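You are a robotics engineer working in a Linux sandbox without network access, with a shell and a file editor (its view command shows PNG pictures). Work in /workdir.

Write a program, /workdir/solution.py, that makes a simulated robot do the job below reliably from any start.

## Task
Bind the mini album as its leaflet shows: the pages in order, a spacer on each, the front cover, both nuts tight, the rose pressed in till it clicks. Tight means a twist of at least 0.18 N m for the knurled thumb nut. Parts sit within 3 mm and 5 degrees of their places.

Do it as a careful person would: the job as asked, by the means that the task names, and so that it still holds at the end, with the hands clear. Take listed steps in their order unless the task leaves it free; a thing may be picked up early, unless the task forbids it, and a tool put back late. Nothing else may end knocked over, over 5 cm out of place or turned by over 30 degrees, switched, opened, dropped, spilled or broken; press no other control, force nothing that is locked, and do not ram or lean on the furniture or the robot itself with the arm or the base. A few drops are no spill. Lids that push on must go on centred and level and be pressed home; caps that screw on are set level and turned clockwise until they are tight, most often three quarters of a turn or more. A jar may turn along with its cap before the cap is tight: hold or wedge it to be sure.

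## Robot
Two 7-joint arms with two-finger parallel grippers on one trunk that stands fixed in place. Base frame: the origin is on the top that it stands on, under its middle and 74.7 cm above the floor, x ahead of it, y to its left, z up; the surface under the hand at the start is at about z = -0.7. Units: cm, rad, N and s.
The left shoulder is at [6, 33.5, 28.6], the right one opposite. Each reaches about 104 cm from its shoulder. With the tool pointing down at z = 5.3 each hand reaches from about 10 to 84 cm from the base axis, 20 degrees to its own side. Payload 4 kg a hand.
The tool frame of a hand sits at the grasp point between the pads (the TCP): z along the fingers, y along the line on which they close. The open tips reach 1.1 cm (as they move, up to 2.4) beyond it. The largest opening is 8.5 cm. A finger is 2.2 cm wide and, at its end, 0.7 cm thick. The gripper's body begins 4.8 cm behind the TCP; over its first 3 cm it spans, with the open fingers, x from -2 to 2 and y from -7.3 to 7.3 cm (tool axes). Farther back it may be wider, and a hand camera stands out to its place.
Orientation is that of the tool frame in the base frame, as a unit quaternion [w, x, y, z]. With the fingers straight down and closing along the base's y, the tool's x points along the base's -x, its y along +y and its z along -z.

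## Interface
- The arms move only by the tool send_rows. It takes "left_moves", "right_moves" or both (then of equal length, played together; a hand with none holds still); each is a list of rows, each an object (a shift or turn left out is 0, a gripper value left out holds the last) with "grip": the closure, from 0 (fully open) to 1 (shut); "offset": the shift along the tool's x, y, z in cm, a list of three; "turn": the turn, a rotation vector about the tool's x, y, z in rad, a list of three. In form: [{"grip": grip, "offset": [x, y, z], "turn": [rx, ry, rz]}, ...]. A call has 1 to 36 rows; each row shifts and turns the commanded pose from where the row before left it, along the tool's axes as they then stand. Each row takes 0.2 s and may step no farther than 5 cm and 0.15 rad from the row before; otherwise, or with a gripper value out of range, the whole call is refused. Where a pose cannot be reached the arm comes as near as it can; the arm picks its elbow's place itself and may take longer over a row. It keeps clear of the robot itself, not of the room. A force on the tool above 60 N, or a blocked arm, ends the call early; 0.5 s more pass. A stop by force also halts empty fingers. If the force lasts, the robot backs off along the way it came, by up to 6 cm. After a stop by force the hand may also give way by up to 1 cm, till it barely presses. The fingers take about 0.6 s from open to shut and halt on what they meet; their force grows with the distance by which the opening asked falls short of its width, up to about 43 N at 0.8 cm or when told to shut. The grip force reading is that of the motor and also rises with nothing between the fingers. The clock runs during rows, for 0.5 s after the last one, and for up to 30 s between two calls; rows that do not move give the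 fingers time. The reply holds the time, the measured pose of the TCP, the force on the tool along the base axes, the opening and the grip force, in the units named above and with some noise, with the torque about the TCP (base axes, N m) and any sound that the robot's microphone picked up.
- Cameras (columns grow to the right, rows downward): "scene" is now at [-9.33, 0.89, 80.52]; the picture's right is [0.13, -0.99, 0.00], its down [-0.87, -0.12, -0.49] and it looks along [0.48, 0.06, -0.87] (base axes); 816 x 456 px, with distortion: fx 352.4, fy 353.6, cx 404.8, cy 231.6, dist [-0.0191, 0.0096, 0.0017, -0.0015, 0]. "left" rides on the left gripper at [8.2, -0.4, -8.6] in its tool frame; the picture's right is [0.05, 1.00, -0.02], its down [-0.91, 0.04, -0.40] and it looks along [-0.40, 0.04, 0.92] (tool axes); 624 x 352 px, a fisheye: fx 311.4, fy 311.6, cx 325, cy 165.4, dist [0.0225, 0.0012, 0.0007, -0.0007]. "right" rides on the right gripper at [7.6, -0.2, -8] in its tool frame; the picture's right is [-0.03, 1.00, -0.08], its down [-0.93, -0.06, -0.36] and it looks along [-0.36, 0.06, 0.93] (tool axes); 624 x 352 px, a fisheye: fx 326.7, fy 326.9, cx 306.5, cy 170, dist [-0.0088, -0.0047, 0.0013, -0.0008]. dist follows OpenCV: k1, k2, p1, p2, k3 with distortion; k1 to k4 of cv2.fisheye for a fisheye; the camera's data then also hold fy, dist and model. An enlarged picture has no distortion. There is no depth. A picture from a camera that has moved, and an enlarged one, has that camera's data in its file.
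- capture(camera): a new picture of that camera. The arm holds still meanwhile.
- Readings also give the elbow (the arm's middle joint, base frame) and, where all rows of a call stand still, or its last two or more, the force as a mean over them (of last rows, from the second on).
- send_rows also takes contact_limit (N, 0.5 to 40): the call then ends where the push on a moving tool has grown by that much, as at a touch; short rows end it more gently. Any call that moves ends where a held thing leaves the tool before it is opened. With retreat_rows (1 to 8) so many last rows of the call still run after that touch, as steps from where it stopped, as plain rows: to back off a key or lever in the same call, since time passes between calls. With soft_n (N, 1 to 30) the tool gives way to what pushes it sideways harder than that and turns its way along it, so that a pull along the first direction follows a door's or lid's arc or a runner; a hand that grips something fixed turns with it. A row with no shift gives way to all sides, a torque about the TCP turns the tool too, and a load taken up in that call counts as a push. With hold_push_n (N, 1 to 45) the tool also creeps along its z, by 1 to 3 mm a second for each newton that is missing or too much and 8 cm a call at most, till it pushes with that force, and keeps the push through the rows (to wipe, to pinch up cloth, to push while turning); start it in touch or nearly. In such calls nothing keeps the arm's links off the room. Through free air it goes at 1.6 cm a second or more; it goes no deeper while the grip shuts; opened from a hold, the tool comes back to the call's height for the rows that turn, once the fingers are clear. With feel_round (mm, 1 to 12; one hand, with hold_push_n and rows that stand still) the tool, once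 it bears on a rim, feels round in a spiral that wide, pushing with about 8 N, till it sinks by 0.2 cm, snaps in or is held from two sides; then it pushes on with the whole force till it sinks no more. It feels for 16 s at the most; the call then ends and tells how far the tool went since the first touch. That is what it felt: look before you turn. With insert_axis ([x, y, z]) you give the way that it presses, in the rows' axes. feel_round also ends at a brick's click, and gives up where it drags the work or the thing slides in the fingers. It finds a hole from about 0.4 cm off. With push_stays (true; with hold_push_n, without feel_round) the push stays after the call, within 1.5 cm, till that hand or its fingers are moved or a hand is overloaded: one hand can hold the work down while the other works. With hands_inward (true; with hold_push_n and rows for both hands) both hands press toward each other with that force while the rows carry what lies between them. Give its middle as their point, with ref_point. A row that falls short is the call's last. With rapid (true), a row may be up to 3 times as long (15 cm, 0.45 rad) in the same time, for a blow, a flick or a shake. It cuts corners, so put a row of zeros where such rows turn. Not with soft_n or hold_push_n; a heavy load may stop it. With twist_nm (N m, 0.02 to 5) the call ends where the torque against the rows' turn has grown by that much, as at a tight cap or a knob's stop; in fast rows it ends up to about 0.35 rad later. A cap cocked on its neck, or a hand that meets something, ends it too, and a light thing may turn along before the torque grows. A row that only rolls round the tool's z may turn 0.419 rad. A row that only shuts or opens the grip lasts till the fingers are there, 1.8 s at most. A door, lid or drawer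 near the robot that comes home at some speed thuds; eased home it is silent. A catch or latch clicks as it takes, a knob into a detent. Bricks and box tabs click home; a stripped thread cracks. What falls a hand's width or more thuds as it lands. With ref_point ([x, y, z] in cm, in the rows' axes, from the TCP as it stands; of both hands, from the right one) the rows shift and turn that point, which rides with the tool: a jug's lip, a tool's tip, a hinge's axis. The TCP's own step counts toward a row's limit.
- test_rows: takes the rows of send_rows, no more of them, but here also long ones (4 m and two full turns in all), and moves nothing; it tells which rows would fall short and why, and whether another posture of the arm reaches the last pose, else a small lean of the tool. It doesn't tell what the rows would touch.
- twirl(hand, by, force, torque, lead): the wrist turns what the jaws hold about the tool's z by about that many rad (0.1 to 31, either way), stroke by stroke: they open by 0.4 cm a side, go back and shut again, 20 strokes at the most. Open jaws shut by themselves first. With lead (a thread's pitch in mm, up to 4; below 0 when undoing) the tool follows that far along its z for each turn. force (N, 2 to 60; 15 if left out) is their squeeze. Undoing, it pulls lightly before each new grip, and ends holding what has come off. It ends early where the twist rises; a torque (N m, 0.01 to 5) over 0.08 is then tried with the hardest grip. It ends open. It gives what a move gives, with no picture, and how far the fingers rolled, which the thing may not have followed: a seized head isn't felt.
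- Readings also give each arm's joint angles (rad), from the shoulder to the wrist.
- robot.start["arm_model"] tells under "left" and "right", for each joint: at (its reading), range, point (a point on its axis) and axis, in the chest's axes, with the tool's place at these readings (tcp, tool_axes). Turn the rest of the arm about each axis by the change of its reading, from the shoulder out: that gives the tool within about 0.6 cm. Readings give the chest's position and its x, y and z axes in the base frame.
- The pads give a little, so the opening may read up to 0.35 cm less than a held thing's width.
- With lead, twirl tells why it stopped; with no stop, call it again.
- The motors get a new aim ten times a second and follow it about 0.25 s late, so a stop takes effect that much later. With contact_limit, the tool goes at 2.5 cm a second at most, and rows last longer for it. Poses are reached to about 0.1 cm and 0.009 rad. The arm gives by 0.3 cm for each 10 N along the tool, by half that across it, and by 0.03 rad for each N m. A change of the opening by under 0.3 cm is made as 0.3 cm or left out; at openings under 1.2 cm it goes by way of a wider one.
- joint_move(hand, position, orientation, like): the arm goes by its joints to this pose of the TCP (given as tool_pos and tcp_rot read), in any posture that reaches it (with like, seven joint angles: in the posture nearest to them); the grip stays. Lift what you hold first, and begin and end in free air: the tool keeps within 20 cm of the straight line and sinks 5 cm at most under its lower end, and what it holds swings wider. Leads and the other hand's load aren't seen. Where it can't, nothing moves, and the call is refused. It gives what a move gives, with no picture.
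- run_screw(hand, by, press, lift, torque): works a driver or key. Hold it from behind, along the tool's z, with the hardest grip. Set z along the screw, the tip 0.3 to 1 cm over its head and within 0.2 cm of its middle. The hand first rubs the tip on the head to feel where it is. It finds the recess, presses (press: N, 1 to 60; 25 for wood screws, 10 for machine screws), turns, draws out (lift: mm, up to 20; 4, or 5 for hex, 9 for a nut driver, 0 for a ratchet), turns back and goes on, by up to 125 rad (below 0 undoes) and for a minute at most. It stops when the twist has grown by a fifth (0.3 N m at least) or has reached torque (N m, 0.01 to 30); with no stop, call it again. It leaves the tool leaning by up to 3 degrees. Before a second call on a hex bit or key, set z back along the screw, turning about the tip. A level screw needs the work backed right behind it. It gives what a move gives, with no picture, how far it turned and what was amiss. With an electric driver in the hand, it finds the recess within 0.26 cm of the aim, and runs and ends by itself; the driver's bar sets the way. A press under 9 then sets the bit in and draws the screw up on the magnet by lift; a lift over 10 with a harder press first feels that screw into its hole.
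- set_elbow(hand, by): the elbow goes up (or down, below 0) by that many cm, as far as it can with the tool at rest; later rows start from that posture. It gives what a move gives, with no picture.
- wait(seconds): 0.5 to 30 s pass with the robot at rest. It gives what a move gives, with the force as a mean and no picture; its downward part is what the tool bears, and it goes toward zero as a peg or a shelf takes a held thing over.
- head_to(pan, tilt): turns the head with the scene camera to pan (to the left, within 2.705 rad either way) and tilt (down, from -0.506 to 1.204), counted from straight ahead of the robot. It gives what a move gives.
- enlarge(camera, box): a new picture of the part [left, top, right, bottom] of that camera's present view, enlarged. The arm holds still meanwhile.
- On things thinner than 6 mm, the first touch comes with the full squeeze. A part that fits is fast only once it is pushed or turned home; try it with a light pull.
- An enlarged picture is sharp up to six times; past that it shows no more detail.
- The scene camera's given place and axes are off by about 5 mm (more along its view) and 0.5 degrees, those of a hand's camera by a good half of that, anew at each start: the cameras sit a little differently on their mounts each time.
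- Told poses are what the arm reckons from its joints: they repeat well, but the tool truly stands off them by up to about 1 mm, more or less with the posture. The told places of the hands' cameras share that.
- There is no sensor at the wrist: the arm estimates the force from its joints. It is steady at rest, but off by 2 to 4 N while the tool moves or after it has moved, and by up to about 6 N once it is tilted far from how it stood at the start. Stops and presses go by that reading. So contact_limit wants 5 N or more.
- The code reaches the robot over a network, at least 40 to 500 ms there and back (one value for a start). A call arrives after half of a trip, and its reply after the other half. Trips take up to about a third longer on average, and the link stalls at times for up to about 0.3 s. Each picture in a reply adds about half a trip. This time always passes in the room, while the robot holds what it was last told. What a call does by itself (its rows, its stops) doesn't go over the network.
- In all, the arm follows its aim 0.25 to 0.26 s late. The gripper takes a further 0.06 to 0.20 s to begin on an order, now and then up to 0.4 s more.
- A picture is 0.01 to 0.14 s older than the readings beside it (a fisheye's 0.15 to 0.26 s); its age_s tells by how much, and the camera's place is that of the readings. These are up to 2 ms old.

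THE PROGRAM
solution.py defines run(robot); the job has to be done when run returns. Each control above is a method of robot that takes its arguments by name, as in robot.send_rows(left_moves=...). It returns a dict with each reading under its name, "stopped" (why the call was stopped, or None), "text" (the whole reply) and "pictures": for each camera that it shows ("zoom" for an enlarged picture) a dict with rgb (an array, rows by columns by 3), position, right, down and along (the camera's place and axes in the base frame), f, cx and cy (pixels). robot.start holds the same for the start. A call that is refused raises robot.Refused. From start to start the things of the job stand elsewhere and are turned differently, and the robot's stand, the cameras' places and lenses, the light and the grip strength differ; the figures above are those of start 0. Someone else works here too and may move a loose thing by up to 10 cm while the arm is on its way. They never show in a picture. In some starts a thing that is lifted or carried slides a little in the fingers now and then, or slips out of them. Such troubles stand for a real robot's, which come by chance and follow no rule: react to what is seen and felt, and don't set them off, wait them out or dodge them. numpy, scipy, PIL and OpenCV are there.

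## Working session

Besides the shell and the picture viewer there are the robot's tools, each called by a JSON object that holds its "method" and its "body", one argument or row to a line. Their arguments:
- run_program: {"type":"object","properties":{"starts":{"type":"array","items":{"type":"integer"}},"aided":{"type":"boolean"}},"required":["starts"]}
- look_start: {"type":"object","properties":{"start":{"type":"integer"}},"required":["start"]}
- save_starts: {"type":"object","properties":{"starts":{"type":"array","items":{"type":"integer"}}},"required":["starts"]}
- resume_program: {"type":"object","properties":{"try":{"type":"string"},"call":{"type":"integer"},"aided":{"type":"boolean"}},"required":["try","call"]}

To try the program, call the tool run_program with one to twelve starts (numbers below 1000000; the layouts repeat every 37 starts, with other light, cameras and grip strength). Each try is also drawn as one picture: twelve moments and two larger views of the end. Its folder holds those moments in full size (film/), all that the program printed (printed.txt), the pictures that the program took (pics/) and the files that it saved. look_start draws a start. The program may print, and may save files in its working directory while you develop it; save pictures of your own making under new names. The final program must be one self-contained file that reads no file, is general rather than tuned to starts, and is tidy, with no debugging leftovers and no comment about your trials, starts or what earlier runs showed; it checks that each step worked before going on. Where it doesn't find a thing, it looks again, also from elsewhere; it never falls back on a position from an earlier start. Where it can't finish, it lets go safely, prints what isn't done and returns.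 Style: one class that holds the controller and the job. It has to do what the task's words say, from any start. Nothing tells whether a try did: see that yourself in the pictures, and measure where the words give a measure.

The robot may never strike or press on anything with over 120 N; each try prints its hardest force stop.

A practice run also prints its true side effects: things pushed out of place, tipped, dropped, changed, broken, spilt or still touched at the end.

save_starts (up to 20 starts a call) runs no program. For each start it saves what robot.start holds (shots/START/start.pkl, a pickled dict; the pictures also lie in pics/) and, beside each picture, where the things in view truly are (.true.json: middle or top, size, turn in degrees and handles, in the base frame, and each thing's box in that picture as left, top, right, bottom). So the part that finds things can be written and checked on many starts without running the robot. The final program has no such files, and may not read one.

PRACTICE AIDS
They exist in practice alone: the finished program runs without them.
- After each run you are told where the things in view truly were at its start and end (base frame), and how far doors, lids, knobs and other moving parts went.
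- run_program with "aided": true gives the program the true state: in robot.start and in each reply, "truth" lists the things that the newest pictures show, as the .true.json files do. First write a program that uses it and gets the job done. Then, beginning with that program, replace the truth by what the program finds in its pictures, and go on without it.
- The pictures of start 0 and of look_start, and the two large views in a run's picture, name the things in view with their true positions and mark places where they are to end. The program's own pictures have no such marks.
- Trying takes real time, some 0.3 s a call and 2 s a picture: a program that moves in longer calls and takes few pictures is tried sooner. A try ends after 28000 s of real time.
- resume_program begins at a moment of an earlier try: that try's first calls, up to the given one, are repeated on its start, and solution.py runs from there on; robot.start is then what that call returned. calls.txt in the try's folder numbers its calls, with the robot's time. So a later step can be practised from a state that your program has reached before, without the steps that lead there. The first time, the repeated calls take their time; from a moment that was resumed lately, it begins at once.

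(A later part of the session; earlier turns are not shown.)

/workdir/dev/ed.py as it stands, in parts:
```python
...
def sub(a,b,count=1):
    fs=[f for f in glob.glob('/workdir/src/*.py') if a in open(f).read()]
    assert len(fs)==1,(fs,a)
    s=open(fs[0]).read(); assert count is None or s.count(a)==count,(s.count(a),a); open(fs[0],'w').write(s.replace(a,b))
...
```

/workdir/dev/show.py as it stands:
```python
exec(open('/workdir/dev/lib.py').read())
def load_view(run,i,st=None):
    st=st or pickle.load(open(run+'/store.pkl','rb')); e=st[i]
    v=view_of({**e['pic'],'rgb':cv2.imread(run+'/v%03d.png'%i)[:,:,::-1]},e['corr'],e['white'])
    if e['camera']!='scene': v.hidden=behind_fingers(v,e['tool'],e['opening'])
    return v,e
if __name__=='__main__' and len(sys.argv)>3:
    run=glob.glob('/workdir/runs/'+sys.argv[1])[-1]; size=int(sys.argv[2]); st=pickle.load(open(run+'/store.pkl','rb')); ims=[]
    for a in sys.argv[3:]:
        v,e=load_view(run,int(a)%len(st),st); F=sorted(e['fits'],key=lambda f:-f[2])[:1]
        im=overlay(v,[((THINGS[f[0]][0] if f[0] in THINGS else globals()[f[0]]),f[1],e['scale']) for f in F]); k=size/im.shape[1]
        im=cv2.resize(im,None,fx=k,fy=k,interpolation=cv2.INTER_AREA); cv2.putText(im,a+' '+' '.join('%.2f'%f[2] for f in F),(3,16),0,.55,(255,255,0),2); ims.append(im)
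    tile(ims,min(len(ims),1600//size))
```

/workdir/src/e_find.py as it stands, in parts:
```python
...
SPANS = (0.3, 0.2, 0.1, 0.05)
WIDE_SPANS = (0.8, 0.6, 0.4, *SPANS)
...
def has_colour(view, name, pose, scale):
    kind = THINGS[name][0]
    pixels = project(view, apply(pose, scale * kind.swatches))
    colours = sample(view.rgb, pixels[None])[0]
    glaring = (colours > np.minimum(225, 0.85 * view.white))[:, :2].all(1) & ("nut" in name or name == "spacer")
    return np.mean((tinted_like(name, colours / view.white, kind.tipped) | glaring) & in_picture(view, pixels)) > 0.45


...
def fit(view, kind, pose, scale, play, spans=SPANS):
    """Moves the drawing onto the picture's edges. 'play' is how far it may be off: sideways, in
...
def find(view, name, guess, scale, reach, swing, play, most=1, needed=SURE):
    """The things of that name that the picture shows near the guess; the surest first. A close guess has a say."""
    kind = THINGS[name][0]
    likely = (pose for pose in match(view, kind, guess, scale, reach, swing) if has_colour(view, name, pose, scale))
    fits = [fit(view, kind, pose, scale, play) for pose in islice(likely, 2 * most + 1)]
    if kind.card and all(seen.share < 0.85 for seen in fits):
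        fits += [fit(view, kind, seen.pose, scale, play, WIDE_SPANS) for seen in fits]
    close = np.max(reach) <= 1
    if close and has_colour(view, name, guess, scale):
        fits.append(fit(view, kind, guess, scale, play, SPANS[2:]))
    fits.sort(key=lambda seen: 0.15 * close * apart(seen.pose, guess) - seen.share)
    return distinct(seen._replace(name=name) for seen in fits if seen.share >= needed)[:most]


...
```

```bash
cd /workdir && cat src/f_job.py | head -420
```

```text
# ---------------------------------------------------------------- the job

PARKED = (0.2, 0, 0, 1.12, 0, 1.55)     # the first six joints of an idle arm: over the other one, under the shelf
CLEAR_HEIGHT = 9.0                      # fingertips this far above the back cover carry a part over the posts
LEAFLET_FOOT, LEAFLET_LEAN, LEAFLET_TOP = 17.0, 0.32, 29.0
SIDE_WALLS, BACK_WALL = 57.5, 38.0
ELBOW_ROOM = 28.0                       # an arm turns its hand freely from this far off its shoulder on
STROKES = {"left": (-1.6, 2.5), "right": (-2.5, 1.6)}   # a hand's turn with one grip, short where its elbow swings in
TIGHT = 0.28                            # the twist that a nut has to withstand: 0.18 N m and a margin
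FIRM = 48.0                             # the hardest push on the rose
HOVER = 0.35                            # from this far above, a part is lowered onto the posts or into the bezel
HANGING = 0.27                          # a part that is seen this far above its seat may have caught on a post
NUDGES = 0.04 * np.array([(0, 0), (0, 0), (1, 0), (-1, 0), (0, 1), (0, -1)])
ATTEMPTS = 12


class Trouble(Exception):
    """A step didn't work out."""


class AlbumBinder:
    def __init__(self, robot):
        self.robot = robot
        self.now = dict(robot.start)
        chest = frame(self.now["chest position"])
        chest[:3, :3] = np.array(self.now["chest axes"]).T
        self.chains = {hand: arm_chain(self.now["arm_model"][hand], chest) for hand in HANDS}
        self.lenses = {camera: view_of(picture) for camera, picture in self.now["pictures"].items()}
        self.mounts = {hand: inverse(self.tool(hand)) @ self.lenses[hand].told for hand in HANDS}
        self.corrections = {camera: np.eye(4) for camera in self.lenses}
        self.whites = {camera: lens.white for camera, lens in self.lenses.items()}
        self.hand = None        # the hand at work; the other one is parked
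        self.aim = None         # its commanded pose
        self.load = None        # what it holds
        self.bench = frame()    # the middle of the back cover
        self.albums = {}        # the back cover's pose as each hand reckons it
        self.scale = 1.035
        self.offered = set()    # the seats to which a part has been brought
        self.laid = {}          # the names of the parts that are in the album, by their seats
        self.vacated = []       # the places of the bench where spacers lay
        self.last_seen = None   # where the part of the present step last was
        self.spares = []        # the poses of others like it, which are left alone while there is hope for that one
        self.attempted = []     # the hands and poses with which it has been reached for
        self.clicked = False    # whether it has been heard to click

    # ------------------------------------------------------------ readings and pictures

    def call(self, control, **arguments):
        try:
            reply = getattr(self.robot, control)(**arguments)
        except self.robot.Refused as refusal:
            raise Trouble(f"{control} was refused: {refusal}") from refusal
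        self.now.update(reply)
        self.clicked |= bool(re.search("heard:.*(snap|click)", reply["text"]))
        return reply

    def tool(self, hand=None):
        hand = hand or self.hand
        turn = Rotation.from_quat(np.roll(self.now[f"{hand}_tcp_rot"], -1)).as_rotvec()
        return frame(self.now[f"{hand}_tool_pos"], turn)

    def joints(self, hand=None):
        return np.array(self.now[f"{hand or self.hand}_joint angles"])

    def opening(self):
        return self.now[f"{self.hand}_width"]

    def seat_pose(self, seat, hand=None):
        return self.albums[hand or self.hand or HANDS[1]] @ frame(self.scale * np.array(seat))

    def look(self, camera, plane, half):
        """An enlarged picture of the patch that spans 'half' about a pose."""
        lens = self.lenses[camera]
        if camera in HANDS:
            self.call("wait", seconds=0.5)
            lens.pose = self.tool(camera) @ self.mounts[camera]
        half = np.broadcast_to(half, 2)
        pixels = project(lens, apply(plane, [(*(half * signs), 0) for signs in product((-1, 0, 1), repeat=2)]))
        size = np.array(lens.rgb.shape[1::-1])
        low = np.clip(pixels.min(0), 0, size - 40)
        box = [int(value) for value in (*low, *np.clip(pixels.max(0), low + 40, size))]
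        picture = self.call("enlarge", camera=camera, box=box)["pictures"]["zoom"]
        view = view_of(picture, self.corrections[camera], self.whites[camera])
        if camera in HANDS:
            view.hidden = behind_fingers(view, self.tool(), self.opening())
        return view

    def turn_head(self, point):
        x, y, z = point - self.lenses["scene"].pose[:3, 3]
        self.call("head_to", pan=float(np.arctan2(y, x)), tilt=float(min(1.2, np.arctan2(-z, np.hypot(x, y)))))
        self.lenses["scene"] = view_of(self.call("capture", camera="scene")["pictures"]["scene"])

    # ------------------------------------------------------------ moving

    def stack_height(self):
        return self.scale * max((seat[2] for seat, name in self.laid.items() if name != "nut"), default=0)

    def from_album(self, points):
        """How far points are from the stack of pages."""
        x, y, z = np.moveaxis(apply(inverse(self.bench), points), -1, 0)
        half = self.scale * BACK.half
        return length(np.stack([np.abs(x) - half[0], np.abs(y) - half[1], z - self.stack_height()], -1).clip(0))

    def clearance(self, hand):
        """A measure of how far that arm's balls are from the room and the rest of the robot."""
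        (parked_tool,), (parked_balls,) = forward(self.chains[other_hand(hand)], [*PARKED, 0])
        fixed = [*TRUNK_BALLS, *np.column_stack([parked_balls, BALL_RADII]), (*parked_tool[:3, 3], 7),
                 *((*chain.points[1, :2], z, 6.5) for chain in self.chains.values() for z in (4, 12, 20, 29))]
        fixed += [(*apply(album, self.scale * (hole + (0, 0, POST_HEIGHT))), 0)
                  for hole in HOLES for album in self.albums.values()]
        fixed, to_bench = np.array(fixed), inverse(self.bench)

        def gaps(balls):
            x, y, z = np.moveaxis(apply(to_bench, balls), -1, 0)
            leaflets = np.maximum((LEAFLET_FOOT - x) * np.cos(LEAFLET_LEAN) + z * np.sin(LEAFLET_LEAN), z - LEAFLET_TOP)
            robot = (cdist(balls.reshape(-1, 3), fixed[:, :3]) - fixed[:, 3]).min(1).reshape(x.shape)
            room = [SIDE_WALLS - np.abs(y), BACK_WALL - x, z - 1, leaflets, self.from_album(balls), robot]
            return np.min(room, 0) - BALL_RADII

        return gaps

    def cleared(self, pose):
        """The tool's pose raised, if need be, till it can pass over everything on the bench."""
        return raised(pose, max(0, self.bench[2, 3] + CLEAR_HEIGHT - apply(pose, (0, 0, FINGERTIP))[2]))

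    def postures(self, hand, poses):
        """For each pose, two postures from which the tool can come down on it, and their strain."""
        chain, gaps = self.chains[hand], self.clearance(hand)
        seeds = [seed for pose in poses for seed in first_guesses(chain, pose)]
        lows, highs = np.repeat(poses, 2, 0), np.repeat([self.cleared(pose) for pose in poses], 2, 0)
        low, low_strain = solve_postures(chain, lows, seeds, gaps)
        risen, risen_strain = solve_postures(chain, highs, low, gaps, 8, steered=False)
        high, high_strain = solve_postures(chain, highs, low, gaps, 8)
        sunk_strain = solve_postures(chain, lows, high, gaps, 8, steered=False)[1]
        strains = np.array([low_strain + risen_strain, high_strain + sunk_strain]) / 2
        return np.where(strains.argmin(0)[:, None], high, risen).reshape(-1, 2, 7), strains.min(0).reshape(-1, 2)

    def route(self, start, goal, depth=3):
        """Postures by which the arm gets from one to another, touching nothing and keeping its height."""
        chain, gaps = self.chains[self.hand], self.clearance(self.hand)
        path = np.linspace(start, goal, 21)
        tools, balls = forward(chain, path)
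        tips = tools[:, :3, 3] + FINGERTIP * tools[:, :3, 2]
        room = gaps(balls).min(1)
        ends = tips[[0, -1], 2]
        free = room.min() > min(2, room[0] - 0.4, room[-1] - 0.4)
        high = tips[:, 2].min() > min(*ends, self.bench[2, 3] + CLEAR_HEIGHT) - 0.6
        if free and high and (depth == 0 or tips[:, 2].max() < ends.max() + 3):
            return [goal]
        if depth == 0:
            return None
        straight = frame((tips[0] + tips[-1]) / 2 - tips[10]) @ tools[10]
        detours = sorted(product((0, 6, -6, 12, -12), (0, 6, -6), (0, 5, 12)), key=length)
        vias, strain = solve_postures(chain, [frame(detour) @ straight for detour in detours],
                                      [path[10]] * len(detours), gaps, 15)
        cost = strain + length(detours)
        for via in vias[[i for i in np.argsort(cost)[:3] if np.isfinite(cost[i])]]:
            first = self.route(start, via, depth - 1)
            second = first and self.route(via, goal, depth - 1)
            if second:
                return first + second
        return [goal] if free and high else None

    def swing(self, joints, pose=None):
        """Moves the arm by its joints. Where that is refused, the hand goes a little way straight for the next try."""
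        pose = forward(self.chains[self.hand], joints)[0][0] if pose is None else pose
        quaternion = np.roll(Rotation.from_matrix(pose[:3, :3]).as_quat(), 1)
        try:
            reply = self.call("joint_move", hand=self.hand, position=pose[:3, 3].tolist(),
                              orientation=quaternion.tolist(), like=list(map(float, joints)))
        except Trouble:
            self.aim = self.tool()
            self.slide(frame((pose - self.aim)[:3, 3] / max(1, apart(pose, self.aim) / 5)) @ self.aim)
            raise
        self.arrived(reply, pose)
        if reply["stopped"]:
            raise Trouble(f"the {self.hand} arm was stopped: {reply['stopped']}")

    def arrived(self, reply, pose):
        self.aim = self.tool() if reply["stopped"] else pose
        if self.load and self.opening() < self.load.width - 0.6:
            name, self.load, self.last_seen = self.load.name, None, self.tool()[:3, 3]
            raise Trouble(f"the {name} has slipped out of the fingers")

    def travel(self, hand, joints, pose=None):
        if hand != self.hand:
            self.park()
            self.hand = hand
        route = self.route(self.joints(), np.array(joints))
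        if not route:
            raise Trouble(f"the {hand} arm has no free way")
        for via in route[:-1]:
            self.swing(via)
        self.swing(joints, pose)

    def park(self):
        if self.hand:
            self.travel(self.hand, [*PARKED, np.clip(self.joints()[6], -2.5, 2.5)])
            self.hand = None

    def go_over(self, poses, hands=HANDS):
        """Brings a hand over the pose that is easiest to reach, and gives that pose."""
        choices = []
        for hand in hands:
            joints, strain = self.postures(hand, poses)
            cost = strain + 2 * np.abs(joints - self.joints(hand)).max(-1)
            best = np.unravel_index(cost.argmin(), cost.shape)
            choices.append((cost[best], hand, joints[best], poses[best[0]]))
        cost, hand, joints, pose = min(choices, key=lambda choice: choice[0])
        if not np.isfinite(cost):
            raise Trouble("a place is out of reach")
        self.travel(hand, joints, self.cleared(pose))
        return pose

    def reach_over(self, point, sides):
        """Brings a hand, if it can the one at work, over a point of the album; gives the tool's pose on that point."""
        first = self.hand or HANDS[1]
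        for hand in (first, other_hand(first)):
            poses = [self.seat_pose(point, hand) @ hand_pose((0, 0, 0), side) for side in sides]
            if np.isfinite(self.postures(hand, poses)[1]).any():
                break
        return self.go_over(poses, [hand])

    def play(self, rows, **options):
        return self.call("send_rows", **{f"{self.hand}_moves": rows}, **options)

    def slide(self, pose, step=2.0, **options):
        """Moves the tool in a straight line; tells whether it went all the way."""
        turn = turn_of(inverse(self.aim) @ pose)
        count = int(np.clip(np.ceil(max(apart(self.aim, pose) / step, length(turn) / 0.1)), 1, 36))
        shift = (pose - self.aim)[:3, 3] / count
        shifts = [shift @ (self.aim @ frame(turn=turn * i / count))[:3, :3] for i in range(count)]
        reply = self.play(rows_of(shifts, [turn / count] * count), **options)
        self.arrived(reply, pose)
        return not reply["stopped"]

    def creep(self, pose):
        """Moves the tool slowly among things, where nothing should be in its way."""
        if not self.slide(pose, 0.5, contact_limit=15):
            raise Trouble("the hand met something on its way")

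    def roll(self, opening, angle):
        """Sets the fingers and turns the tool about its axis, following the thread; gives how far it turned."""
        count = int(abs(angle) / 0.41) + 1
        shift, turn = np.array([0, 0, angle * PITCH / (2 * np.pi)]), np.array([0, 0, angle])
        reply = self.play([grip_row(opening), *rows_of([shift / count] * count, [turn / count] * count)])
        if reply["stopped"]:
            angle = angle / 2 + yaw_of(inverse(self.aim @ yawed(angle / 2)) @ self.tool())
        self.arrived(reply, self.aim @ frame(shift, turn))
        return angle

    def lower(self, depth, limit=7, up=(0, 0, 1)):
        """Lowers the tool by that much or till it bears on something; gives by how much it fell short."""
        goal, short = frame(-depth * np.array(up)) @ self.aim, depth
        for attempt in range(5):
            self.slide(goal, min(0.4, 0.1 + apart(self.aim, goal) / 12), contact_limit=limit)
            before, short = short, (self.aim - goal)[:3, 3] @ up
            if short < 0.15 or attempt and short > before - 0.1:
                break
        return short

    def push(self, force):
        """Presses down harder and harder, till it clicks or that force is reached, and eases off again."""
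        for _ in range(12):
            if not self.slide(raised(self.aim, -0.2)) or self.clicked or self.now[f"{self.hand}_ft_force"][2] > force:
                break
        self.slide(self.tool(), 0.5)

    def open_to(self, opening):
        self.play([grip_row(opening)])

    # ------------------------------------------------------------ getting to know the bench

    def find_album(self):
        for self.hand in HANDS:
            self.swing([*PARKED, np.clip(self.joints()[6], -2.5, 2.5)])
        self.hand = None
        for x, y in product((33, 50), (0, 25, -25)):
            patch = frame((x, y, 0.5))
            self.turn_head(patch[:3, 3])
            view = self.look("scene", patch, (17, 27))
            guess = patch @ frame(-BACK.middle)
            for album, *_ in find(view, "back cover", guess, self.scale, (13, 22), 0.6, (2, 3, 0.003, 0.1)):
                eye = view.pose[:3, 3]
                ratio = (eye[2] - patch[2, 3]) / (eye[2] - album[2, 3])
                self.whites["scene"] = paper_white(view, album, self.scale)
                self.scale *= ratio
                album = frame(eye + ratio * (album[:3, 3] - eye), (0, 0, yaw_of(album)))
                self.albums = dict.fromkeys(HANDS, album)
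                self.bench = album @ frame(self.scale * BACK.middle)
                return
        raise Trouble("the back cover isn't to be seen")

    def read_leaflet(self):
        for side in (24, -24, 12, 36, 0):
            foot = self.bench @ frame((LEAFLET_FOOT + 1.3, side, -1), (0, LEAFLET_LEAN - np.pi / 2, 0))
            sheet = foot @ frame((20, 0, 0))
            self.turn_head(sheet[:3, 3])
            order = page_order(self.look("scene", sheet, (12, 28)), sheet)
            if order:
                self.turn_head(self.bench[:3, 3])
                return order
        raise Trouble("the leaflet can't be read")

    def calibrate(self):
        """Looks at the back cover's dotted paper from all round with each hand."""
        stations = [(-1.2, 0, 0, 0, 10), (0, 0, 2, 6, 12), (0, 0, -3, -6, 12), (0, 0, -5, 3, 18),
                    (0, 0, 4, -3, 18), (0, 0.3, 0, 0, 9.5), (0, -0.25, 0, 0, 10), (1.2, 0, 0, 0, 10)]
        sightings = {hand: [] for hand in HANDS}
        for hand in HANDS:
            towards = self.bench[:3, 3] - self.chains[hand].points[1]
            side = np.arctan2(towards[1], towards[0]) + 1.3
            for turn, lean, x, y, z in stations:
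                tips = self.bench[:3, 3] + apply(yawed(side + turn), (x - z * np.tan(lean), y, z))
                try:
                    self.go_over([hand_pose(tips, side + turn, lean)], [hand])
                except Trouble:
                    continue
                view = self.look(hand, self.bench, 9.5)
                found = find(view, "back cover", self.albums[hand], self.scale, 3, 0.05, (1, 1, 0.03, 0.05))
                sightings[hand] += [(view, seen.pose) for seen in found]
            if len(sightings[hand]) < 5:
                raise Trouble(f"the {hand} hand's camera doesn't make out the back cover")
            self.whites[hand] = np.mean([paper_white(view, pose, self.scale) for view, pose in sightings[hand]], 0)
        corrections, self.albums, self.scale = calibration(sightings, self.scale)
        self.corrections.update(corrections)
        self.albums = {hand: frame(album[:3, 3], (0, 0, yaw_of(album))) for hand, album in self.albums.items()}
        self.bench = self.seat_pose(BACK.middle)

    def survey(self):
        """Finds the album and sets the cameras right; gives the order of the pages."""
        self.park()
        self.find_album()
        order = self.read_leaflet()
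        self.calibrate()
        return order

    # ------------------------------------------------------------ fetching a part

    def lying(self, kind, x, y):
        """The pose of a part that lies at that place of the bench."""
        height = kind.thickness - BACK.thickness + (0.7 if kind.card else 0)
        return self.bench @ frame((x, y, self.scale * height)) @ frame(-self.scale * kind.middle)

    def search(self, name):
        """Yields lists of such things as they seem to lie about: as the head sees them, then the hands.

        One that may have fallen is sought on and near the album first, where it would be in the way."""
        kind = THINGS[name][0]
        most, side = (1 if kind.card else 5), (30 if kind is PAGE else -30)
        first, spots = (-10, side), list(product((-10, 6), (-44, -22, 0, 22, 44)))
        sides = (0, side, -side) if kind is ROSE or self.last_seen is not None else (side, 0, -side)
        areas = [(self.lying(kind, -2, y), np.array([21, 24])) for y in sides]
        if self.last_seen is not None:
            areas.insert(0, (raised(self.lying(kind, 0, 0), self.stack_height()), 8))
            first = np.minimum(apply(inverse(self.bench), self.last_seen)[:2], (8, np.inf))
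            spots.append(first)
        self.park()
        found = []
        for guess, reach in areas:
            view = self.look("scene", guess @ frame(self.scale * kind.middle), np.maximum(reach + 1.5, 16))
            found += find_anyhow(view, name, guess, self.scale, reach, most)
            yield distinct(seen for seen in found if seen.name == name)
        yield sorted(found, key=lambda seen: -seen.share)
        for x, y in sorted(spots, key=lambda spot: length(np.subtract(spot, first))):
            middle = apply(self.bench, (x, y, 0))
            try:
                self.go_over([hand_pose(middle, side, lean) @ frame((0, 0, -20))
                              for side in np.arange(8) * np.pi / 4 for lean in (0, -0.3)])
            except Trouble:
                continue
            self.open_to(FULL_OPENING)
            view = self.look(self.hand, frame(middle), 17)
            yield find_anyhow(view, name, self.lying(kind, x, y), self.scale, 15, most)

    def plan_grasp(self, sightings, seat):
        """The easiest way to take one of these things and set it on its seat, or to turn it over; or None."""
        name, poses = sightings[0].name, [seen.pose for seen in sightings]
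        kind = THINGS[name][0]
        count = 8 if kind.tipped else 4 if kind is NUT else max(1, kind.symmetry)
        turns = np.arange(count) * 2 * np.pi / count
        ways = np.array([apart(pose, self.bench) for pose in poses])
        spot, cramped = self.turning_place(kind, turns) if kind.tipped else (None, np.zeros(count))
        best = SimpleNamespace(cost=np.inf)
        for (drawback, grasp, parting), hand in product(grasps(kind, self.scale), HANDS):
            if drawback > best.cost:
                break
            place = spot if kind.tipped else self.seat_pose(seat, hand)
            goals = [place @ yawed(turn) @ parting for turn in turns]
            joints, strain = self.postures(hand, [pose @ grasp for pose in poses] + goals)
            picks, places = np.split(joints.reshape(-1, 7), [2 * len(poses)])
            pick_cost, place_cost = np.split(strain.ravel(), [2 * len(poses)])
            pick_cost += np.repeat([self.misgiving(hand, pose @ grasp) for pose in poses], 2)
            pick_cost += np.repeat(0.5 * (ways - ways.min()), 2) + np.abs(picks - self.joints(hand)).max(1)
            place_cost += np.repeat(cramped, 2)
            cost = drawback + pick_cost[:, None] + place_cost + 2 * np.abs(picks[:, None] - places).max(2)
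            i, j = np.unravel_index(cost.argmin(), cost.shape)
            if cost[i, j] < best.cost:
                best = SimpleNamespace(cost=cost[i, j], name=name, hand=hand, grasp=grasp, pose=poses[i // 2],
                                       joints=picks[i], turn=turns[j // 2], place=place, goal=goals[j // 2])
        return best if np.isfinite(best.cost) else None

    def turning_place(self, kind, turns):
        """The roomiest free place to turn a part over, and a cost for leaning in on it from each side."""
        places = [self.lying(kind, x, y) for x, y in self.vacated]
        poses = [place @ hand_pose((0, 0, 0), turn, 1.0) for place in places for turn in turns]
        strain = np.min([self.postures(hand, poses)[1] for hand in HANDS], (0, 2)).clip(0, 50).reshape(-1, len(turns))
        best = strain.sum(1).argmin()
        return places[best], strain[best] - strain[best].min()

    def misgiving(self, hand, tool):
        """A cost for a grasp that brushes the album, or is like those that have come to nothing in this step."""
        brushing = (FINGER_BALLS[:, 3] - self.from_album(apply(tool, FINGER_BALLS[:, :3]))).clip(0).max()
        return 100 * brushing + sum(3 * (hand == hand_before) + 4 * (tool[:3, 1] @ before[:3, 1]) ** 4
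                                    for hand_before, before in self.attempted if apart(tool, before) < 1.8)

    def look_at(self, name, guess, swing, play, needed=LIKELY):
        """The thing of that name if the hand's camera sees it at about that pose, else None."""
        kind = THINGS[name][0]
        view = self.look(self.hand, guess @ frame(self.scale * kind.middle), self.scale * kind.half + 1)
```

```bash
cd /workdir && sed -n 420,790p src/f_job.py
```

```text
        view = self.look(self.hand, guess @ frame(self.scale * kind.middle), self.scale * kind.half + 1)
        return next(iter(find(view, name, guess, self.scale, 1, swing, play, 1, needed)), None)

    def look_around(self, name, guess):
        """The thing of that name, however it lies, that the hand's camera sees nearest to the guess, or None."""
        kind = THINGS[name][0]
        view = self.look(self.hand, guess @ frame(self.scale * kind.middle), self.scale * kind.half + 3)
        for height in (0, 1.5, -1.5) if kind.round else (0,):
            found = find_anyhow(view, name, raised(guess, height), self.scale, 3, 2 - kind.card, expected=True)
            if found:
                return min(found, key=lambda seen: apart(seen.pose, guess))
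        return None

    def whereabouts(self, name, ruled_out):
        """Sightings of such things away from the places ruled out: the upright ones, else one that isn't."""
        for found in self.search(name):
            found = [seen for seen in found if not over_any(seen.pose, ruled_out)]
            if found:
                return [seen for seen in found if seen.name == name] or found[:1]
        raise Trouble(f"no {name} is to be seen within reach")

    def approach(self, name, seat, seen):
        """Brings a hand over a thing of that name that isn't yet in the album; gives the plan of the grasp."""
        in_album = [self.seat_pose(place) for place, other in self.laid.items() if other == name]
        mistaken, about = [], []
        for _ in range(10):
            if not seen:
                about = self.whereabouts(name, in_album + mistaken + self.spares)
            sightings = [seen] if seen else about
            plan, seen = self.plan_grasp(sightings, seat), None
            if plan is None:
                mistaken += [sighting.pose for sighting in sightings]
                continue
            self.attempted.append((plan.hand, plan.pose @ plan.grasp))
            self.travel(plan.hand, plan.joints, self.cleared(raised(plan.pose @ plan.grasp, 5)))
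            self.open_to(FULL_OPENING)
            seen = self.look_around(plan.name, plan.pose)
            if not seen or over_any(seen.pose, in_album):
                mistaken.append(plan.pose)
                seen = None
            elif (seen.name == plan.name and apart(seen.pose, plan.pose) < 2
                  and length(turn_of(inverse(plan.pose) @ seen.pose)) < 0.2):
                plan.spares = sorted((other.pose for other in about), key=lambda pose: apart(pose, seen.pose))[1:]
                plan.pose = seen.pose
                return plan
        raise Trouble(f"the {name} isn't where it was seen")

    def pick_up(self, plan):
        name, kind = plan.name, THINGS[plan.name][0]
        width = self.scale * kind.width
        self.last_seen = apply(plan.pose, self.scale * kind.middle)
        self.open_to(width + (1.4 if kind.card else 0.8))
        self.creep(plan.pose @ raised(plan.grasp, 2))
        seen = self.look_at(name, plan.pose, 0.1, (0.5, 0.1, 0.005 if kind.round else 0.05, 0.1))
        if not seen:
            raise Trouble(f"the {name} is no longer where it was")
        pose = levelled(seen.pose, self.scale * kind.grip) if tilt_of(seen.pose) < 0.03 else seen.pose
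        self.creep(pose @ raised(plan.grasp, 1.2))
        short = self.lower(1.2, 6, pose[:3, 2])
        if short > 0.25:
            raise Trouble(f"the fingers met something above the {name}")
        if short > 0:
            self.slide(raised(self.aim, 0.1))
        self.open_to(0)
        if abs(self.opening() - width) > (1.2 if kind is PAGE else 0.5):
            raise Trouble(f"the fingers didn't get the {name}")
        self.load = SimpleNamespace(name=name, kind=kind, width=self.opening(), hold=inverse(self.tool()) @ pose,
                                    home=self.aim, turn=plan.turn)
        self.slide(raised(self.cleared(self.aim), max(kind.half) * np.sin(tilt_of(pose))), 1.0)

    def put_down(self, tool):
        self.go_over([tool], [self.hand])
        self.lower((self.aim - tool)[2, 3] + 0.05, 6)
        self.release()

    def fetch(self, name, seat, seen=None):
        """Picks up a thing of that name; one that lies on another face is first turned over, a quarter at a time."""
        for _ in range(6):
            plan = self.approach(name, seat, seen)
            if self.last_seen is None:
                self.spares = plan.spares
                self.vacated += [(inverse(self.bench) @ plan.pose)[:2, 3]] * (name == "spacer")
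            self.pick_up(plan)
            if plan.name == name:
                return
            self.put_down(plan.goal)
            self.open_to(FULL_OPENING)
            seen = self.look_around(name, plan.place)
        raise Trouble(f"the {name} doesn't come to lie the right way up")

    # ------------------------------------------------------------ putting a part in

    def look_at_load(self):
        """Takes note of how the load sits in the fingers; gives the share of its drawing that shows."""
        load = self.load
        play = (0.3, 0.15, 0.08, 0.1) if load.kind.symmetry else (0.3, 0.02, 0.01, 0.1)
        seen = self.look_at(load.name, self.tool() @ load.hold, 0.4, play)
        if not seen:
            return 0.0
        load.hold = inverse(self.tool()) @ seen.pose
        return seen.share

    def line_up(self, goal):
        """Brings the load just above a pose; gives the share of its drawing that shows there."""
        self.slide(raised(goal, 1.2) @ inverse(self.load.hold), 1.0)
        share = self.look_at_load()
        if not share:
            raise Trouble(f"the {self.load.name} doesn't sit in the fingers as it should")
        self.slide(raised(goal, HOVER) @ inverse(self.load.hold))
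        return share

    def carry_beside(self, goal):
        """Brings the load above and a little beyond its goal, so that the camera sees both."""
        over = raised(goal, 1.5) @ inverse(self.load.hold)
        camera = over[:3, 0] * (1, 1, 0) / length(over[:2, 0])
        aside = -3 * camera - bool(self.load.kind.symmetry) * 3 * abs(camera @ self.bench[:3, 0]) * self.bench[:3, 1]
        self.go_over([frame(aside) @ over], [self.hand])
        self.look_at_load()

    def shift_album(self, off):
        """Takes note that the album stands that far off its known pose."""
        shift = frame((*off[:2, 3], 0), (0, 0, yaw_of(off)))
        self.albums = {hand: album @ shift for hand, album in self.albums.items()}

    def find_posts(self, seat, half):
        """Looks where exactly the posts about a seat stand."""
        album, play = self.albums[self.hand], (0.1, 0.02, 0.001, 0.005)
        for reach in (0, 1):
            view = self.look(self.hand, self.seat_pose((*seat[:2], POST_HEIGHT - 0.5)), np.add(half, reach))
            shifts = product(np.linspace(-reach, reach, 8 * reach + 1), repeat=2)
            fits = [fit(view, POSTS, album @ frame((x, y, 0)), self.scale, play, (0.15, 0.1, 0.05)) for x, y in shifts]
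            posts = max(fits, key=lambda seen: seen.share)
            if posts.share > LIKELY:
                return self.shift_album(inverse(album) @ posts.pose)

    def thread(self, seat):
        """Brings the load over the posts and lowers it along them; where it catches or bends, it is
        lifted off, lined up afresh and set over by a hair."""
        load = self.load
        tips = (*seat[:2], POST_HEIGHT + load.kind.thickness)
        for nudge in NUDGES:
            self.carry_beside(self.seat_pose(tips) @ yawed(load.turn))
            self.offered.add(tuple(seat))
            self.find_posts(seat, (4.3, 1.2) if load.kind.symmetry else 3)
            goal = self.seat_pose(tips) @ frame((*nudge, 0), (0, 0, load.turn))
            share = self.line_up(goal)
            self.lower(HOVER + 0.7)
            unbent = self.look_at_load() > 0.87 * share
            height = apply(self.tool() @ load.hold, self.scale * load.kind.holes)[:, 2].max()
            if unbent and height < goal[2, 3] - 0.25:
                if self.lower(max(0, height - self.seat_pose(seat)[2, 3]) + 0.02, 8) < 0.3:
                    return
            self.slide(self.cleared(self.aim), 1.0)
        raise Trouble(f"the {load.name} doesn't go onto the posts")

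    def release(self):
        width, self.load = self.load.width, None
        self.open_to(width + 1.0)
        self.slide(self.cleared(raised(self.aim, 4)))

    def inspect(self, name, seat, needed=LIKELY):
        """How far the thing of that name is off its seat, as a pose; None if it isn't there."""
        kind = THINGS[name][0]
        play = (0.5, 0.5, 0.1, 0.1) if kind.symmetry else (0.2, 0.5, 0.005, 0.1)
        above = (*(seat + kind.grip)[:2], CLEAR_HEIGHT)
        there = self.hand and length((self.aim - self.seat_pose(above))[:2, 3]) < 2
        for sides in [[]] * bool(there) + [[np.pi / 2], [0, np.pi], [np.pi / 4, -np.pi / 4]]:
            try:
                if sides:
                    self.reach_over(above, sides)
            except Trouble:
                continue
            self.open_to(FULL_OPENING)
            seen = self.look_at(name, self.seat_pose(seat), 0.1, play, needed)
            if seen and length((seen.pose - self.seat_pose(seat))[:2, 3]) < 0.8:
                return inverse(self.seat_pose(seat)) @ seen.pose
        return None

    def press_on(self, point, force, rubs=()):
        """Presses on a point of the album with the shut fingertips; gives how far above it they stopped."""
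        pose = self.reach_over(point, (0, np.pi))
        self.open_to(0)
        self.lower((self.aim - pose)[2, 3] + 0.5)
        pressed = raised(self.aim, -0.15)
        for rub in rubs:
            self.slide(frame((*rub, 0)) @ pressed, 0.1)
        self.push(force)
        height = (self.aim - pose)[2, 3]
        self.slide(self.cleared(raised(self.aim, 3)))
        return height

    def goes_down(self, seat, off):
        """Whether a part that is seen that far off its seat is down on it, if need be after a light press."""
        return off[2, 3] <= HANGING or self.press_on(seat, 6, 7 * NUDGES[2:]) <= 0.2

    def lay_in(self, name, seat):
        """Sees to it that a thing of that name lies on the posts, as far down as it goes."""
        off = self.inspect(name, seat) if tuple(seat) in self.offered else None
        if off is None or not self.goes_down(seat, off):
            self.laid.pop(tuple(seat), None)
            self.fetch(name, seat, None if off is None else Sighting(self.seat_pose(seat) @ off, 1, name))
            self.thread(seat)
            self.release()
            off = self.inspect(name, seat)
            if off is None:
                raise Trouble(f"the {name} isn't on the posts")
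            if not self.goes_down(seat, off):
                raise Trouble(f"the {name} doesn't go all the way down")
        self.laid[tuple(seat)] = name

    # ------------------------------------------------------------ the nuts

    def set_on_nut(self, seat, cover_seat):
        """A mishap with the first nut may have knocked the loose cover off, so that is seen to first."""
        if self.attempted and "nut" not in self.laid.values():
            self.lay_in("front cover", cover_seat)
        self.lay_in("nut", seat + (0, 0, NUT_RISE))

    def twist(self):
        return self.now[f"{self.hand}_ft_torque"][2]

    def is_tight(self, free):
        """Nips the nut with a firm grip; the twist that it bears is what ends when the fingers open."""
        self.open_to(free)
        for angle in (0.02, 0.027, 0.035, 0.045, 0.06, 0.1):
            self.roll(0, angle)
            if self.opening() < NUT.width - 0.6:
                raise Trouble("the fingers don't find the nut")
            held = self.twist()
            self.open_to(free)
            held -= self.twist()
            if held >= TIGHT or held < 0.1 and angle > 0.03:
                break
        return held >= TIGHT

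    def tighten(self, seat):
        """Turns the nut on that post clockwise, stroke by stroke, till it is tight."""
        off = self.inspect("nut", seat)
        if off is not None and length(off[:2, 3]) > 0.2:
            self.shift_album(off)
        free_run = 0 if off is None else (off[2, 3] - 0.1) * 2 * np.pi / PITCH
        towards = {hand: (self.seat_pose(seat)[:3, 3] - self.chains[hand].points[1])[:2] for hand in HANDS}
        hand = max(HANDS, key=lambda hand: min(length(towards[hand]), ELBOW_ROOM) + (hand == self.hand))
        middle = np.arctan2(*towards[hand][::-1]) - yaw_of(self.bench)
        tool = self.go_over([self.seat_pose(seat - (0, 0, 0.68), hand) @ hand_pose((0, 0, 0), middle)], [hand])
        light, free = self.scale * NUT.width + np.array([-0.3, 0.9])
        self.open_to(free)
        if self.lower((self.aim - tool)[2, 3]) > 0.2:
            raise Trouble("the fingers don't get round the nut")
        wound, (begin, end) = 0.0, STROKES[hand]
        for _ in range(24):
            if free_run <= 0 and self.is_tight(free):
                break
            if wound > begin / 2:
                wound += self.roll(free, begin - wound)
            turned = self.roll(light, end - wound)
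            wound, free_run = wound + turned, free_run - turned
        else:
            raise Trouble("the nut doesn't come tight")
        self.slide(self.cleared(self.aim))
        self.roll(free, -wound)
        off = self.inspect("nut", seat)
        if off is None or abs(off[2, 3]) > 0.25:
            raise Trouble("the nut isn't down on the cover")

    # ------------------------------------------------------------ the rose

    def enter_bezel(self, cover_seat):
        """Brings the rose over the cover's bezel and pushes it in."""
        on_rim = frame(self.scale * (BEZEL + (0, 0, BEZEL_HEIGHT + ROSE.thickness)))
        self.carry_beside(self.seat_pose(cover_seat) @ on_rim)
        cover = self.look_at("front cover", self.seat_pose(cover_seat), 0.05, (0.3, 0.3, 0.05, 0.05))
        if not cover:
            raise Trouble("the bezel isn't to be seen")
        self.line_up(cover.pose @ on_rim)
        if self.lower(HOVER + 0.8) > 0.55 and not self.clicked:
            self.play([{}] * 5, hold_push_n=10, feel_round=3, insert_axis=(-self.aim[2, :3]).tolist())
            self.aim = self.tool()
            if (cover.pose @ on_rim - self.aim @ self.load.hold)[2, 3] < 0.25 and not self.clicked:
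                raise Trouble("the rose doesn't go into the bezel")
        self.push(FIRM)

    def press_rose(self, cover_seat):
        seat = cover_seat + BEZEL + (0, 0, BEZEL_HEIGHT + ROSE.thickness - 0.6)
        if tuple(seat) not in self.offered or self.inspect("rose", seat, 0.4) is None:
            self.fetch("rose", seat)
            self.offered.add(tuple(seat))
            self.enter_bezel(cover_seat)
            self.release()
            if self.inspect("rose", seat, 0.4) is None:
                raise Trouble("the rose isn't in the bezel")
        if not self.clicked:
            self.press_on(seat + (0, 0, 0.4), FIRM)
        if not self.clicked:
            raise Trouble("the rose hasn't clicked")

    # ------------------------------------------------------------ going on after trouble

    def back_off(self):
        """Lifts the hand clear, puts back what it still holds, and parks the arm."""
        if not self.hand:
            return
        if not self.load:
            self.open_to(self.opening() + 1)
        self.aim = self.tool()
        self.slide(self.cleared(self.aim), 1.0)
        if self.load:
            self.put_down(self.load.home)
        self.park()

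    def persist(self, step, *arguments):
        """Tries a step till it has worked."""
        self.last_seen, self.attempted, self.clicked = None, [], False
        for attempt in range(ATTEMPTS):
            if attempt in (0, ATTEMPTS // 2):
                self.spares = []
            try:
                if attempt:
                    self.back_off()
                return step(*arguments)
            except Trouble as trouble:
                if attempt == ATTEMPTS - 1:
                    raise
                print(f"Trying again: {trouble}.")

    def stand_clear(self):
        for _ in range(3):
            try:
                return self.back_off()
            except Trouble as trouble:
                print(f"The hand isn't clear yet: {trouble}.")

    # ------------------------------------------------------------ the whole job

    def steps(self, order):
        """What is to be done, in turn: the words for each step, its method and its arguments."""
        steps, top = [], np.zeros(3)
        for name in [*(name for page in order for name in (page, "spacer")), "front cover"]:
            top = top + (0, 0, THINGS[name][0].thickness)
            steps.append((f"laying in the {name}", self.lay_in, name, top))
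        nuts = list(zip(("first", "second"), top + HOLES + (0, 0, NUT.thickness)))
        for which, seat in nuts:
            steps.append((f"setting on the {which} nut", self.set_on_nut, seat, top))
            steps.append((f"tightening the {which} nut", self.tighten, seat))
        steps += [(f"trying the {which} nut again", self.tighten, seat) for which, seat in nuts]
        return steps + [("pressing in the rose", self.press_rose, top)]

    def bind(self):
        to_do = [("the whole job",)]
        try:
            to_do = self.steps(self.persist(self.survey))
            while to_do:
                self.persist(*to_do[0][1:])
                to_do.pop(0)
            print("The album is bound.")
        except Trouble as trouble:
            print(f"Giving up, as {trouble}. Not done: {', '.join(words for words, *_ in to_do)}.")
        self.stand_clear()


def run(robot):
    AlbumBinder(robot).bind()
```

```bash
cd /workdir && cat dev/t22.py; cat dev/mk.py; cat dev/ed.py; cat dev/full.py
```

```text
import sys,re; sys.argv=sys.argv[:1]
exec(open('/workdir/dev/show.py').read().split("if __name__")[0])
from multiprocessing import Pool
cv2.setNumThreads(1)
def work(run):
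    st=pickle.load(open(run+'/store.pkl','rb')); out=[]; last=None; step=None
    for l in open(run+'/log.txt'):
        if 'checkpoint' in l:
            if last and step.isdigit() and (int(step)<11 or step=='17'):
                k=int(step); i,name=last; v,e=load_view(run,i,st); sc=e['scale']; alb=e['albums'][e['camera']]
                z=k//2+(0.2 if k%2==0 else 1) if k<10 else 5.32
                seat=np.array((0,0,z))+(BEZEL+(0,0,BEZEL_HEIGHT+ROSE.thickness-0.6) if k==17 else 0)
                tests=[(name.split()[-1]+'@or'*(k==3),name,seat)]+[('absent spacer','spacer',seat+(0,0,0.8))]*(k<10 and k%2==0)
                for tag,n,s in tests:
                    g=alb@frame(sc*s); play=(0.5,0.5,0.1,0.1) if THINGS[n][0].symmetry else (0.2,0.5,0.005,0.1)
                    f=find(v,n,g,sc,1,0.1,play,1,0.0)
                    out.append((tag,f[0].share if f else 0,(f[0].pose-g)[2,3] if f else 0,run[-3:]+':%d'%i))
            step=l.split('checkpoint')[1].split()[0]; last=None; n=0
        m=re.search(r'look_at v(\d+) ([a-z ]+) \[',l)
        if m and not (run.endswith('119') and m[1]=='55') and not (run.endswith(('145','120')) and step=='17'): last=(int(m[1]),m[2])
    return out
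if __name__=='__main__':
    with Pool() as p: R=sum(p.map(work,sorted(glob.glob('/workdir/runs/02[589]*')),1),[])
    for tag in sorted({r[0] for r in R}):
        v=sorted([r[1:] for r in R if r[0]==tag],reverse='absent' in tag); z=[a[1] for a in v]
        print(tag,len(v),'med %.2f'%v[len(v)//2][0],' '.join('%.2f(%s)'%(a[0],a[2]) for a in v[:4]),'dz %.2f..%.2f'%(min(z),max(z)))
import sys,glob,base64,re
src=''.join(open(f).read() for f in sorted(glob.glob('/workdir/src/[a-z]_*.py')))
if len(sys.argv)>1:
    st='None'
    if len(sys.argv)>2: st=repr((int(re.findall(r'state_(\d+)',sys.argv[2])[0]),base64.b64encode(open(sys.argv[2],'rb').read())))
    src+=open('/workdir/dev/hook.py').read()+'STATE = '+st+'\n'+open(sys.argv[1]).read()
open('/workdir/solution.py','w').write(src); compile(src,'solution.py','exec')
import glob
def sub(a,b,count=1):
    fs=[f for f in glob.glob('/workdir/src/*.py') if a in open(f).read()]
    assert len(fs)==1,(fs,a)
    s=open(fs[0]).read(); assert count is None or s.count(a)==count,(s.count(a),a); open(fs[0],'w').write(s.replace(a,b))
def redef(head,new):
    "replaces the function or method that starts with head"
    fs=[f for f in glob.glob('/workdir/src/*.py') if head in open(f).read()]
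    assert len(fs)==1,(fs,head)
    L=open(fs[0]).read().split('\n'); I=[i for i,l in enumerate(L) if head in l]; assert len(I)==1,head; i=I[0]
    ind=len(L[i])-len(L[i].lstrip()); j=i+1
    while j<len(L) and (not L[j].strip() or len(L[j])-len(L[j].lstrip())>ind): j+=1
    if new.strip():
        while not L[j-1].strip(): j-=1
        L[i:j]=new.strip('\n').split('\n')
    else: del L[i:j]
    open(fs[0],'w').write('\n'.join(L))
def _truths(b):
    T=[t for t in b.now.get('truth',[]) if t['name'].startswith(('knurl','album front','resin')) and t['centre'][2]>b.bench[2,3]+3]
    return [(t['name'][:5],t['centre'],t['yaw'],t['foot_top_z'],t['tilt']) for t in T]
def _roll(b,r,o,a):
    h=b.hand; log('roll %.1f %.2f -> %.2f'%(o,a,r),'q7 %.2f q3 %.2f'%(b.joints()[6],b.joints()[2]),'w',b.opening(),b.now[h+'_grip_force'],'F',b.now[h+'_ft_force'],'Tz',b.twist(),'tips',np.round(apply(inverse(b.albums[h])@b.tool(),(0,0,FINGERTIP)),2),'room %.1f'%b.clearance(h)(forward(b.chains[h],b.joints())[1]).min())
wrap('roll',_roll)
wrap('is_tight',lambda b,r,*a: log('is_tight',r,b.twist()))
wrap('push',lambda b,r,*a,**k: log('push',a,k,b.now[b.hand+'_ft_force'],'tips',np.round(apply(inverse(b.albums[b.hand])@b.tool(),(0,0,FINGERTIP)),2),b.clicked))
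wrap('release',lambda b,r: abs((b.tool()-b.aim)[2,3])>0.15 and log('AIM OFF',(b.tool()-b.aim)[:3,3]))
wrap('inspect',lambda b,r,name,seat,*a: (name in('nut','rose') or r is None) and log('inspect',name,P(r),_truths(b)))
wrap('press_on',lambda b,r,*a: log('push: press_on',a,'%.2f'%r))
_n=[0]
wrap('thread',lambda b,r,*a: _n[0]>1 and log('catch: threaded at try',_n[0]),lambda b,*a: _n.__setitem__(0,0))
wrap('line_up',lambda b,r,g: (_n.__setitem__(0,_n[0]+1), log('lined up',P(b.tool()@b.load.hold,g))))
def experiment(b):
    if STATE is None: b.order=b.persist(b.survey); b.k=0
    steps=b.steps(b.order)
    try:
        for b.k in range(b.k,len(steps)):
            if SKIP(b.k,steps[b.k][0]): continue
            checkpoint(b,'%d %s %s'%(b.k,steps[b.k][0],time.strftime('%H:%M:%S')))
            b.persist(*steps[b.k][1:])
    except Trouble as t: log('GIVING UP',t); print('GIVING UP',t)
    checkpoint(b,'end '+time.strftime('%H:%M:%S')); b.stand_clear()
SKIP=lambda k,w: False
```

```bash
cd /workdir && cp -r src dev/src_bak6 && python3 - <<'E'
exec(open('dev/ed.py').read())
sub('''    if kind.card and all(seen.share < 0.85 for seen in fits):
        fits += [fit(view, kind, seen.pose, scale, play, WIDE_SPANS) for seen in fits]
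    close = np.max(reach) <= 1
    if close and has_colour(view, name, guess, scale):
        fits.append(fit(view, kind, guess, scale, play, SPANS[2:]))
''','''    close = np.max(reach) <= 1
    if all(seen.share < 0.85 for seen in fits):
        fits += [fit(view, kind, seen.pose, scale, play, WIDE_SPANS) for seen in fits if kind.card]
        if close and has_colour(view, name, guess, scale):
            fits.append(fit(view, kind, guess, scale, np.minimum(play, (1, 0.05, 0.01, 1)), SPANS[2:]))
''')
E
python3 dev/mk.py && time python3 dev/t22.py
```

```text
absent spacer 170 med 0.00 0.51(137:41) 0.50(134:41) 0.49(117:46) 0.47(130:41) dz -0.78..0.40
cover 34 med 0.90 0.81(113:120) 0.82(128:106) 0.84(141:106) 0.84(140:122) dz 0.09..0.41
page 170 med 0.97 0.92(121:100) 0.93(157:113) 0.93(120:26) 0.94(112:96) dz -0.03..0.12
rose 32 med 0.61 0.49(131:142) 0.49(146:145) 0.54(138:148) 0.55(130:138) dz -0.06..0.25
spacer 136 med 0.88 0.80(142:82) 0.81(135:68) 0.81(122:38) 0.83(132:69) dz -0.03..0.15
spacer@or 34 med 0.86 0.76(143:49) 0.78(119:54) 0.80(130:49) 0.81(127:49) dz -0.09..0.43
real	0m14.992s
user	0m27.324s
sys	0m0.732s
```

```bash
cd /workdir && diff -r dev/src_bak6 src; cat dev/marg.py; python3 dev/marg.py 'runs/02[589]*' 2>&1 | tail -30
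```

```text
diff -r dev/src_bak6/e_find.py src/e_find.py
110,111d109
<     if kind.card and all(seen.share < 0.85 for seen in fits):
<         fits += [fit(view, kind, seen.pose, scale, play, WIDE_SPANS) for seen in fits]
113,114c111,114
<     if close and has_colour(view, name, guess, scale):
<         fits.append(fit(view, kind, guess, scale, play, SPANS[2:]))
---
>     if all(seen.share < 0.85 for seen in fits):
>         fits += [fit(view, kind, seen.pose, scale, play, WIDE_SPANS) for seen in fits if kind.card]
>         if close and has_colour(view, name, guess, scale):
>             fits.append(fit(view, kind, guess, scale, np.minimum(play, (1, 0.05, 0.01, 1)), SPANS[2:]))
import glob,re,ast,sys,numpy as np
from collections import defaultdict
D=defaultdict(list)
for r in sorted(sum([glob.glob('runs/'+a) for a in sys.argv[1:]],[])):
    k=0;bad=False;step=''
    for l in open(r+'/log.txt'):
        if 'checkpoint' in l: k=0;bad=False;step=l.split('checkpoint')[1].split()[0]
        if 'TROUBLE' in l or re.search(r'lower [\d.]+ short [1-9]',l): bad=True
        m=re.search(r'look_at v(\d+) ([a-z ]+) (\[.*?\]) (None|\[.*?\])',l)
        if m and not bad:
            n=m[2].split()[-1]+('*' if step in('12','14','15','16') else '')+('@or' if step=='3' and k==5 else '')
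            d=np.array(m[4][1:-1].split(),float) if m[4]!='None' else np.zeros(3)
            D[n,k].append((max(ast.literal_eval(m[3]) or [0]),r[-3:]+':'+m[1],d[2])); k+=1
for key,v in sorted(D.items()):
    v.sort(); z=[a[2] for a in v]
    if len(v)>8: print(key,len(v),'med %.2f'%v[len(v)//2][0],'low',' '.join('%.2f(%s)'%a[:2] for a in v[:3]),'dz %.2f..%.2f'%(min(z),max(z)))
```

```bash
cd /workdir && python3 dev/marg.py '02[589]*' 2>&1 | tail -50
```

```text
('cover', 0) 34 med 0.98 low 0.86(146:108) 0.93(140:112) 0.95(112:112) dz -1.55..0.92
('cover', 1) 34 med 0.96 low 0.81(146:109) 0.83(120:109) 0.83(134:101) dz -0.06..0.04
('cover', 2) 30 med 0.87 low 0.81(125:107) 0.82(133:104) 0.82(135:104) dz -0.37..0.06
('cover', 3) 61 med 0.83 low 0.77(144:145) 0.78(130:136) 0.80(126:144) dz -0.11..0.05
('cover', 4) 30 med 0.87 low 0.81(130:105) 0.81(146:113) 0.82(142:105) dz -0.05..0.07
('cover', 5) 30 med 0.91 low 0.82(128:106) 0.84(141:106) 0.84(146:114) dz 0.12..0.41
('nut', 0) 68 med 0.85 low 0.77(125:123) 0.78(117:131) 0.78(146:116) dz -1.73..0.38
('nut', 1) 68 med 0.93 low 0.00(144:121) 0.86(117:132) 0.87(118:130) dz -0.14..0.02
('nut', 2) 65 med 0.92 low 0.79(142:120) 0.82(113:134) 0.84(141:120) dz -0.03..0.02
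('nut', 3) 65 med 0.94 low 0.86(145:115) 0.87(137:114) 0.88(123:116) dz -0.03..0.02
('nut', 4) 65 med 0.94 low 0.86(141:123) 0.88(132:126) 0.88(145:116) dz -0.02..0.02
('nut', 5) 65 med 0.91 low 0.79(141:124) 0.81(131:129) 0.84(119:130) dz -0.16..0.16
('nut*', 0) 134 med 0.90 low 0.80(131:130) 0.81(141:125) 0.84(131:120) dz -0.11..0.75
('nut*', 1) 134 med 0.91 low 0.85(134:128) 0.86(141:116) 0.87(117:146) dz -0.10..0.06
('page', 0) 169 med 1.00 low 0.98(136:19) 1.00(112:18) 1.00(112:34) dz -1.51..1.57
('page', 1) 169 med 0.99 low 0.81(145:88) 0.86(121:95) 0.86(146:93) dz -0.07..0.06
('page', 2) 167 med 0.99 low 0.84(121:57) 0.94(134:86) 0.94(145:89) dz -0.34..0.27
('page', 3) 167 med 0.99 low 0.88(137:90) 0.89(120:62) 0.94(133:90) dz -0.10..0.10
('page', 4) 167 med 0.96 low 0.78(118:27) 0.78(119:43) 0.92(121:99) dz -0.06..0.09
('page', 5) 166 med 0.97 low 0.92(121:100) 0.93(120:26) 0.93(157:113) dz -0.05..0.12
('rose', 0) 32 med 0.87 low 0.80(145:135) 0.84(118:143) 0.84(136:131) dz -0.64..1.09
('rose', 1) 31 med 0.87 low 0.79(139:140) 0.83(115:133) 0.83(127:138) dz -0.01..0.08
('rose', 2) 31 med 0.76 low 0.62(132:137) 0.63(130:135) 0.67(117:152) dz -0.04..0.01
('rose', 4) 31 med 0.78 low 0.71(117:154) 0.74(126:145) 0.74(127:141) dz -0.03..0.03
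('rose', 5) 30 med 0.58 low 0.49(131:142) 0.51(138:148) 0.53(125:142) dz -0.09..0.30
('spacer', 0) 170 med 1.00 low 0.93(146:43) 0.96(140:43) 0.96(146:76) dz -0.86..0.53
('spacer', 1) 170 med 1.00 low 0.00(117:28) 0.00(120:45) 0.00(125:28) dz -0.10..0.07
('spacer', 2) 159 med 0.95 low 0.39(138:29) 0.86(139:36) 0.86(142:45) dz -0.32..0.12
('spacer', 3) 159 med 0.95 low 0.47(138:31) 0.90(136:63) 0.91(118:52) dz -0.19..0.10
('spacer', 4) 158 med 0.96 low 0.90(126:102) 0.91(120:71) 0.91(140:109) dz -0.05..0.10
('spacer', 5) 120 med 0.88 low 0.79(145:85) 0.81(123:86) 0.81(135:68) dz -0.03..0.30
('spacer@or', 5) 29 med 0.83 low 0.54(119:54) 0.58(125:54) 0.60(136:49) dz -0.09..0.95
```

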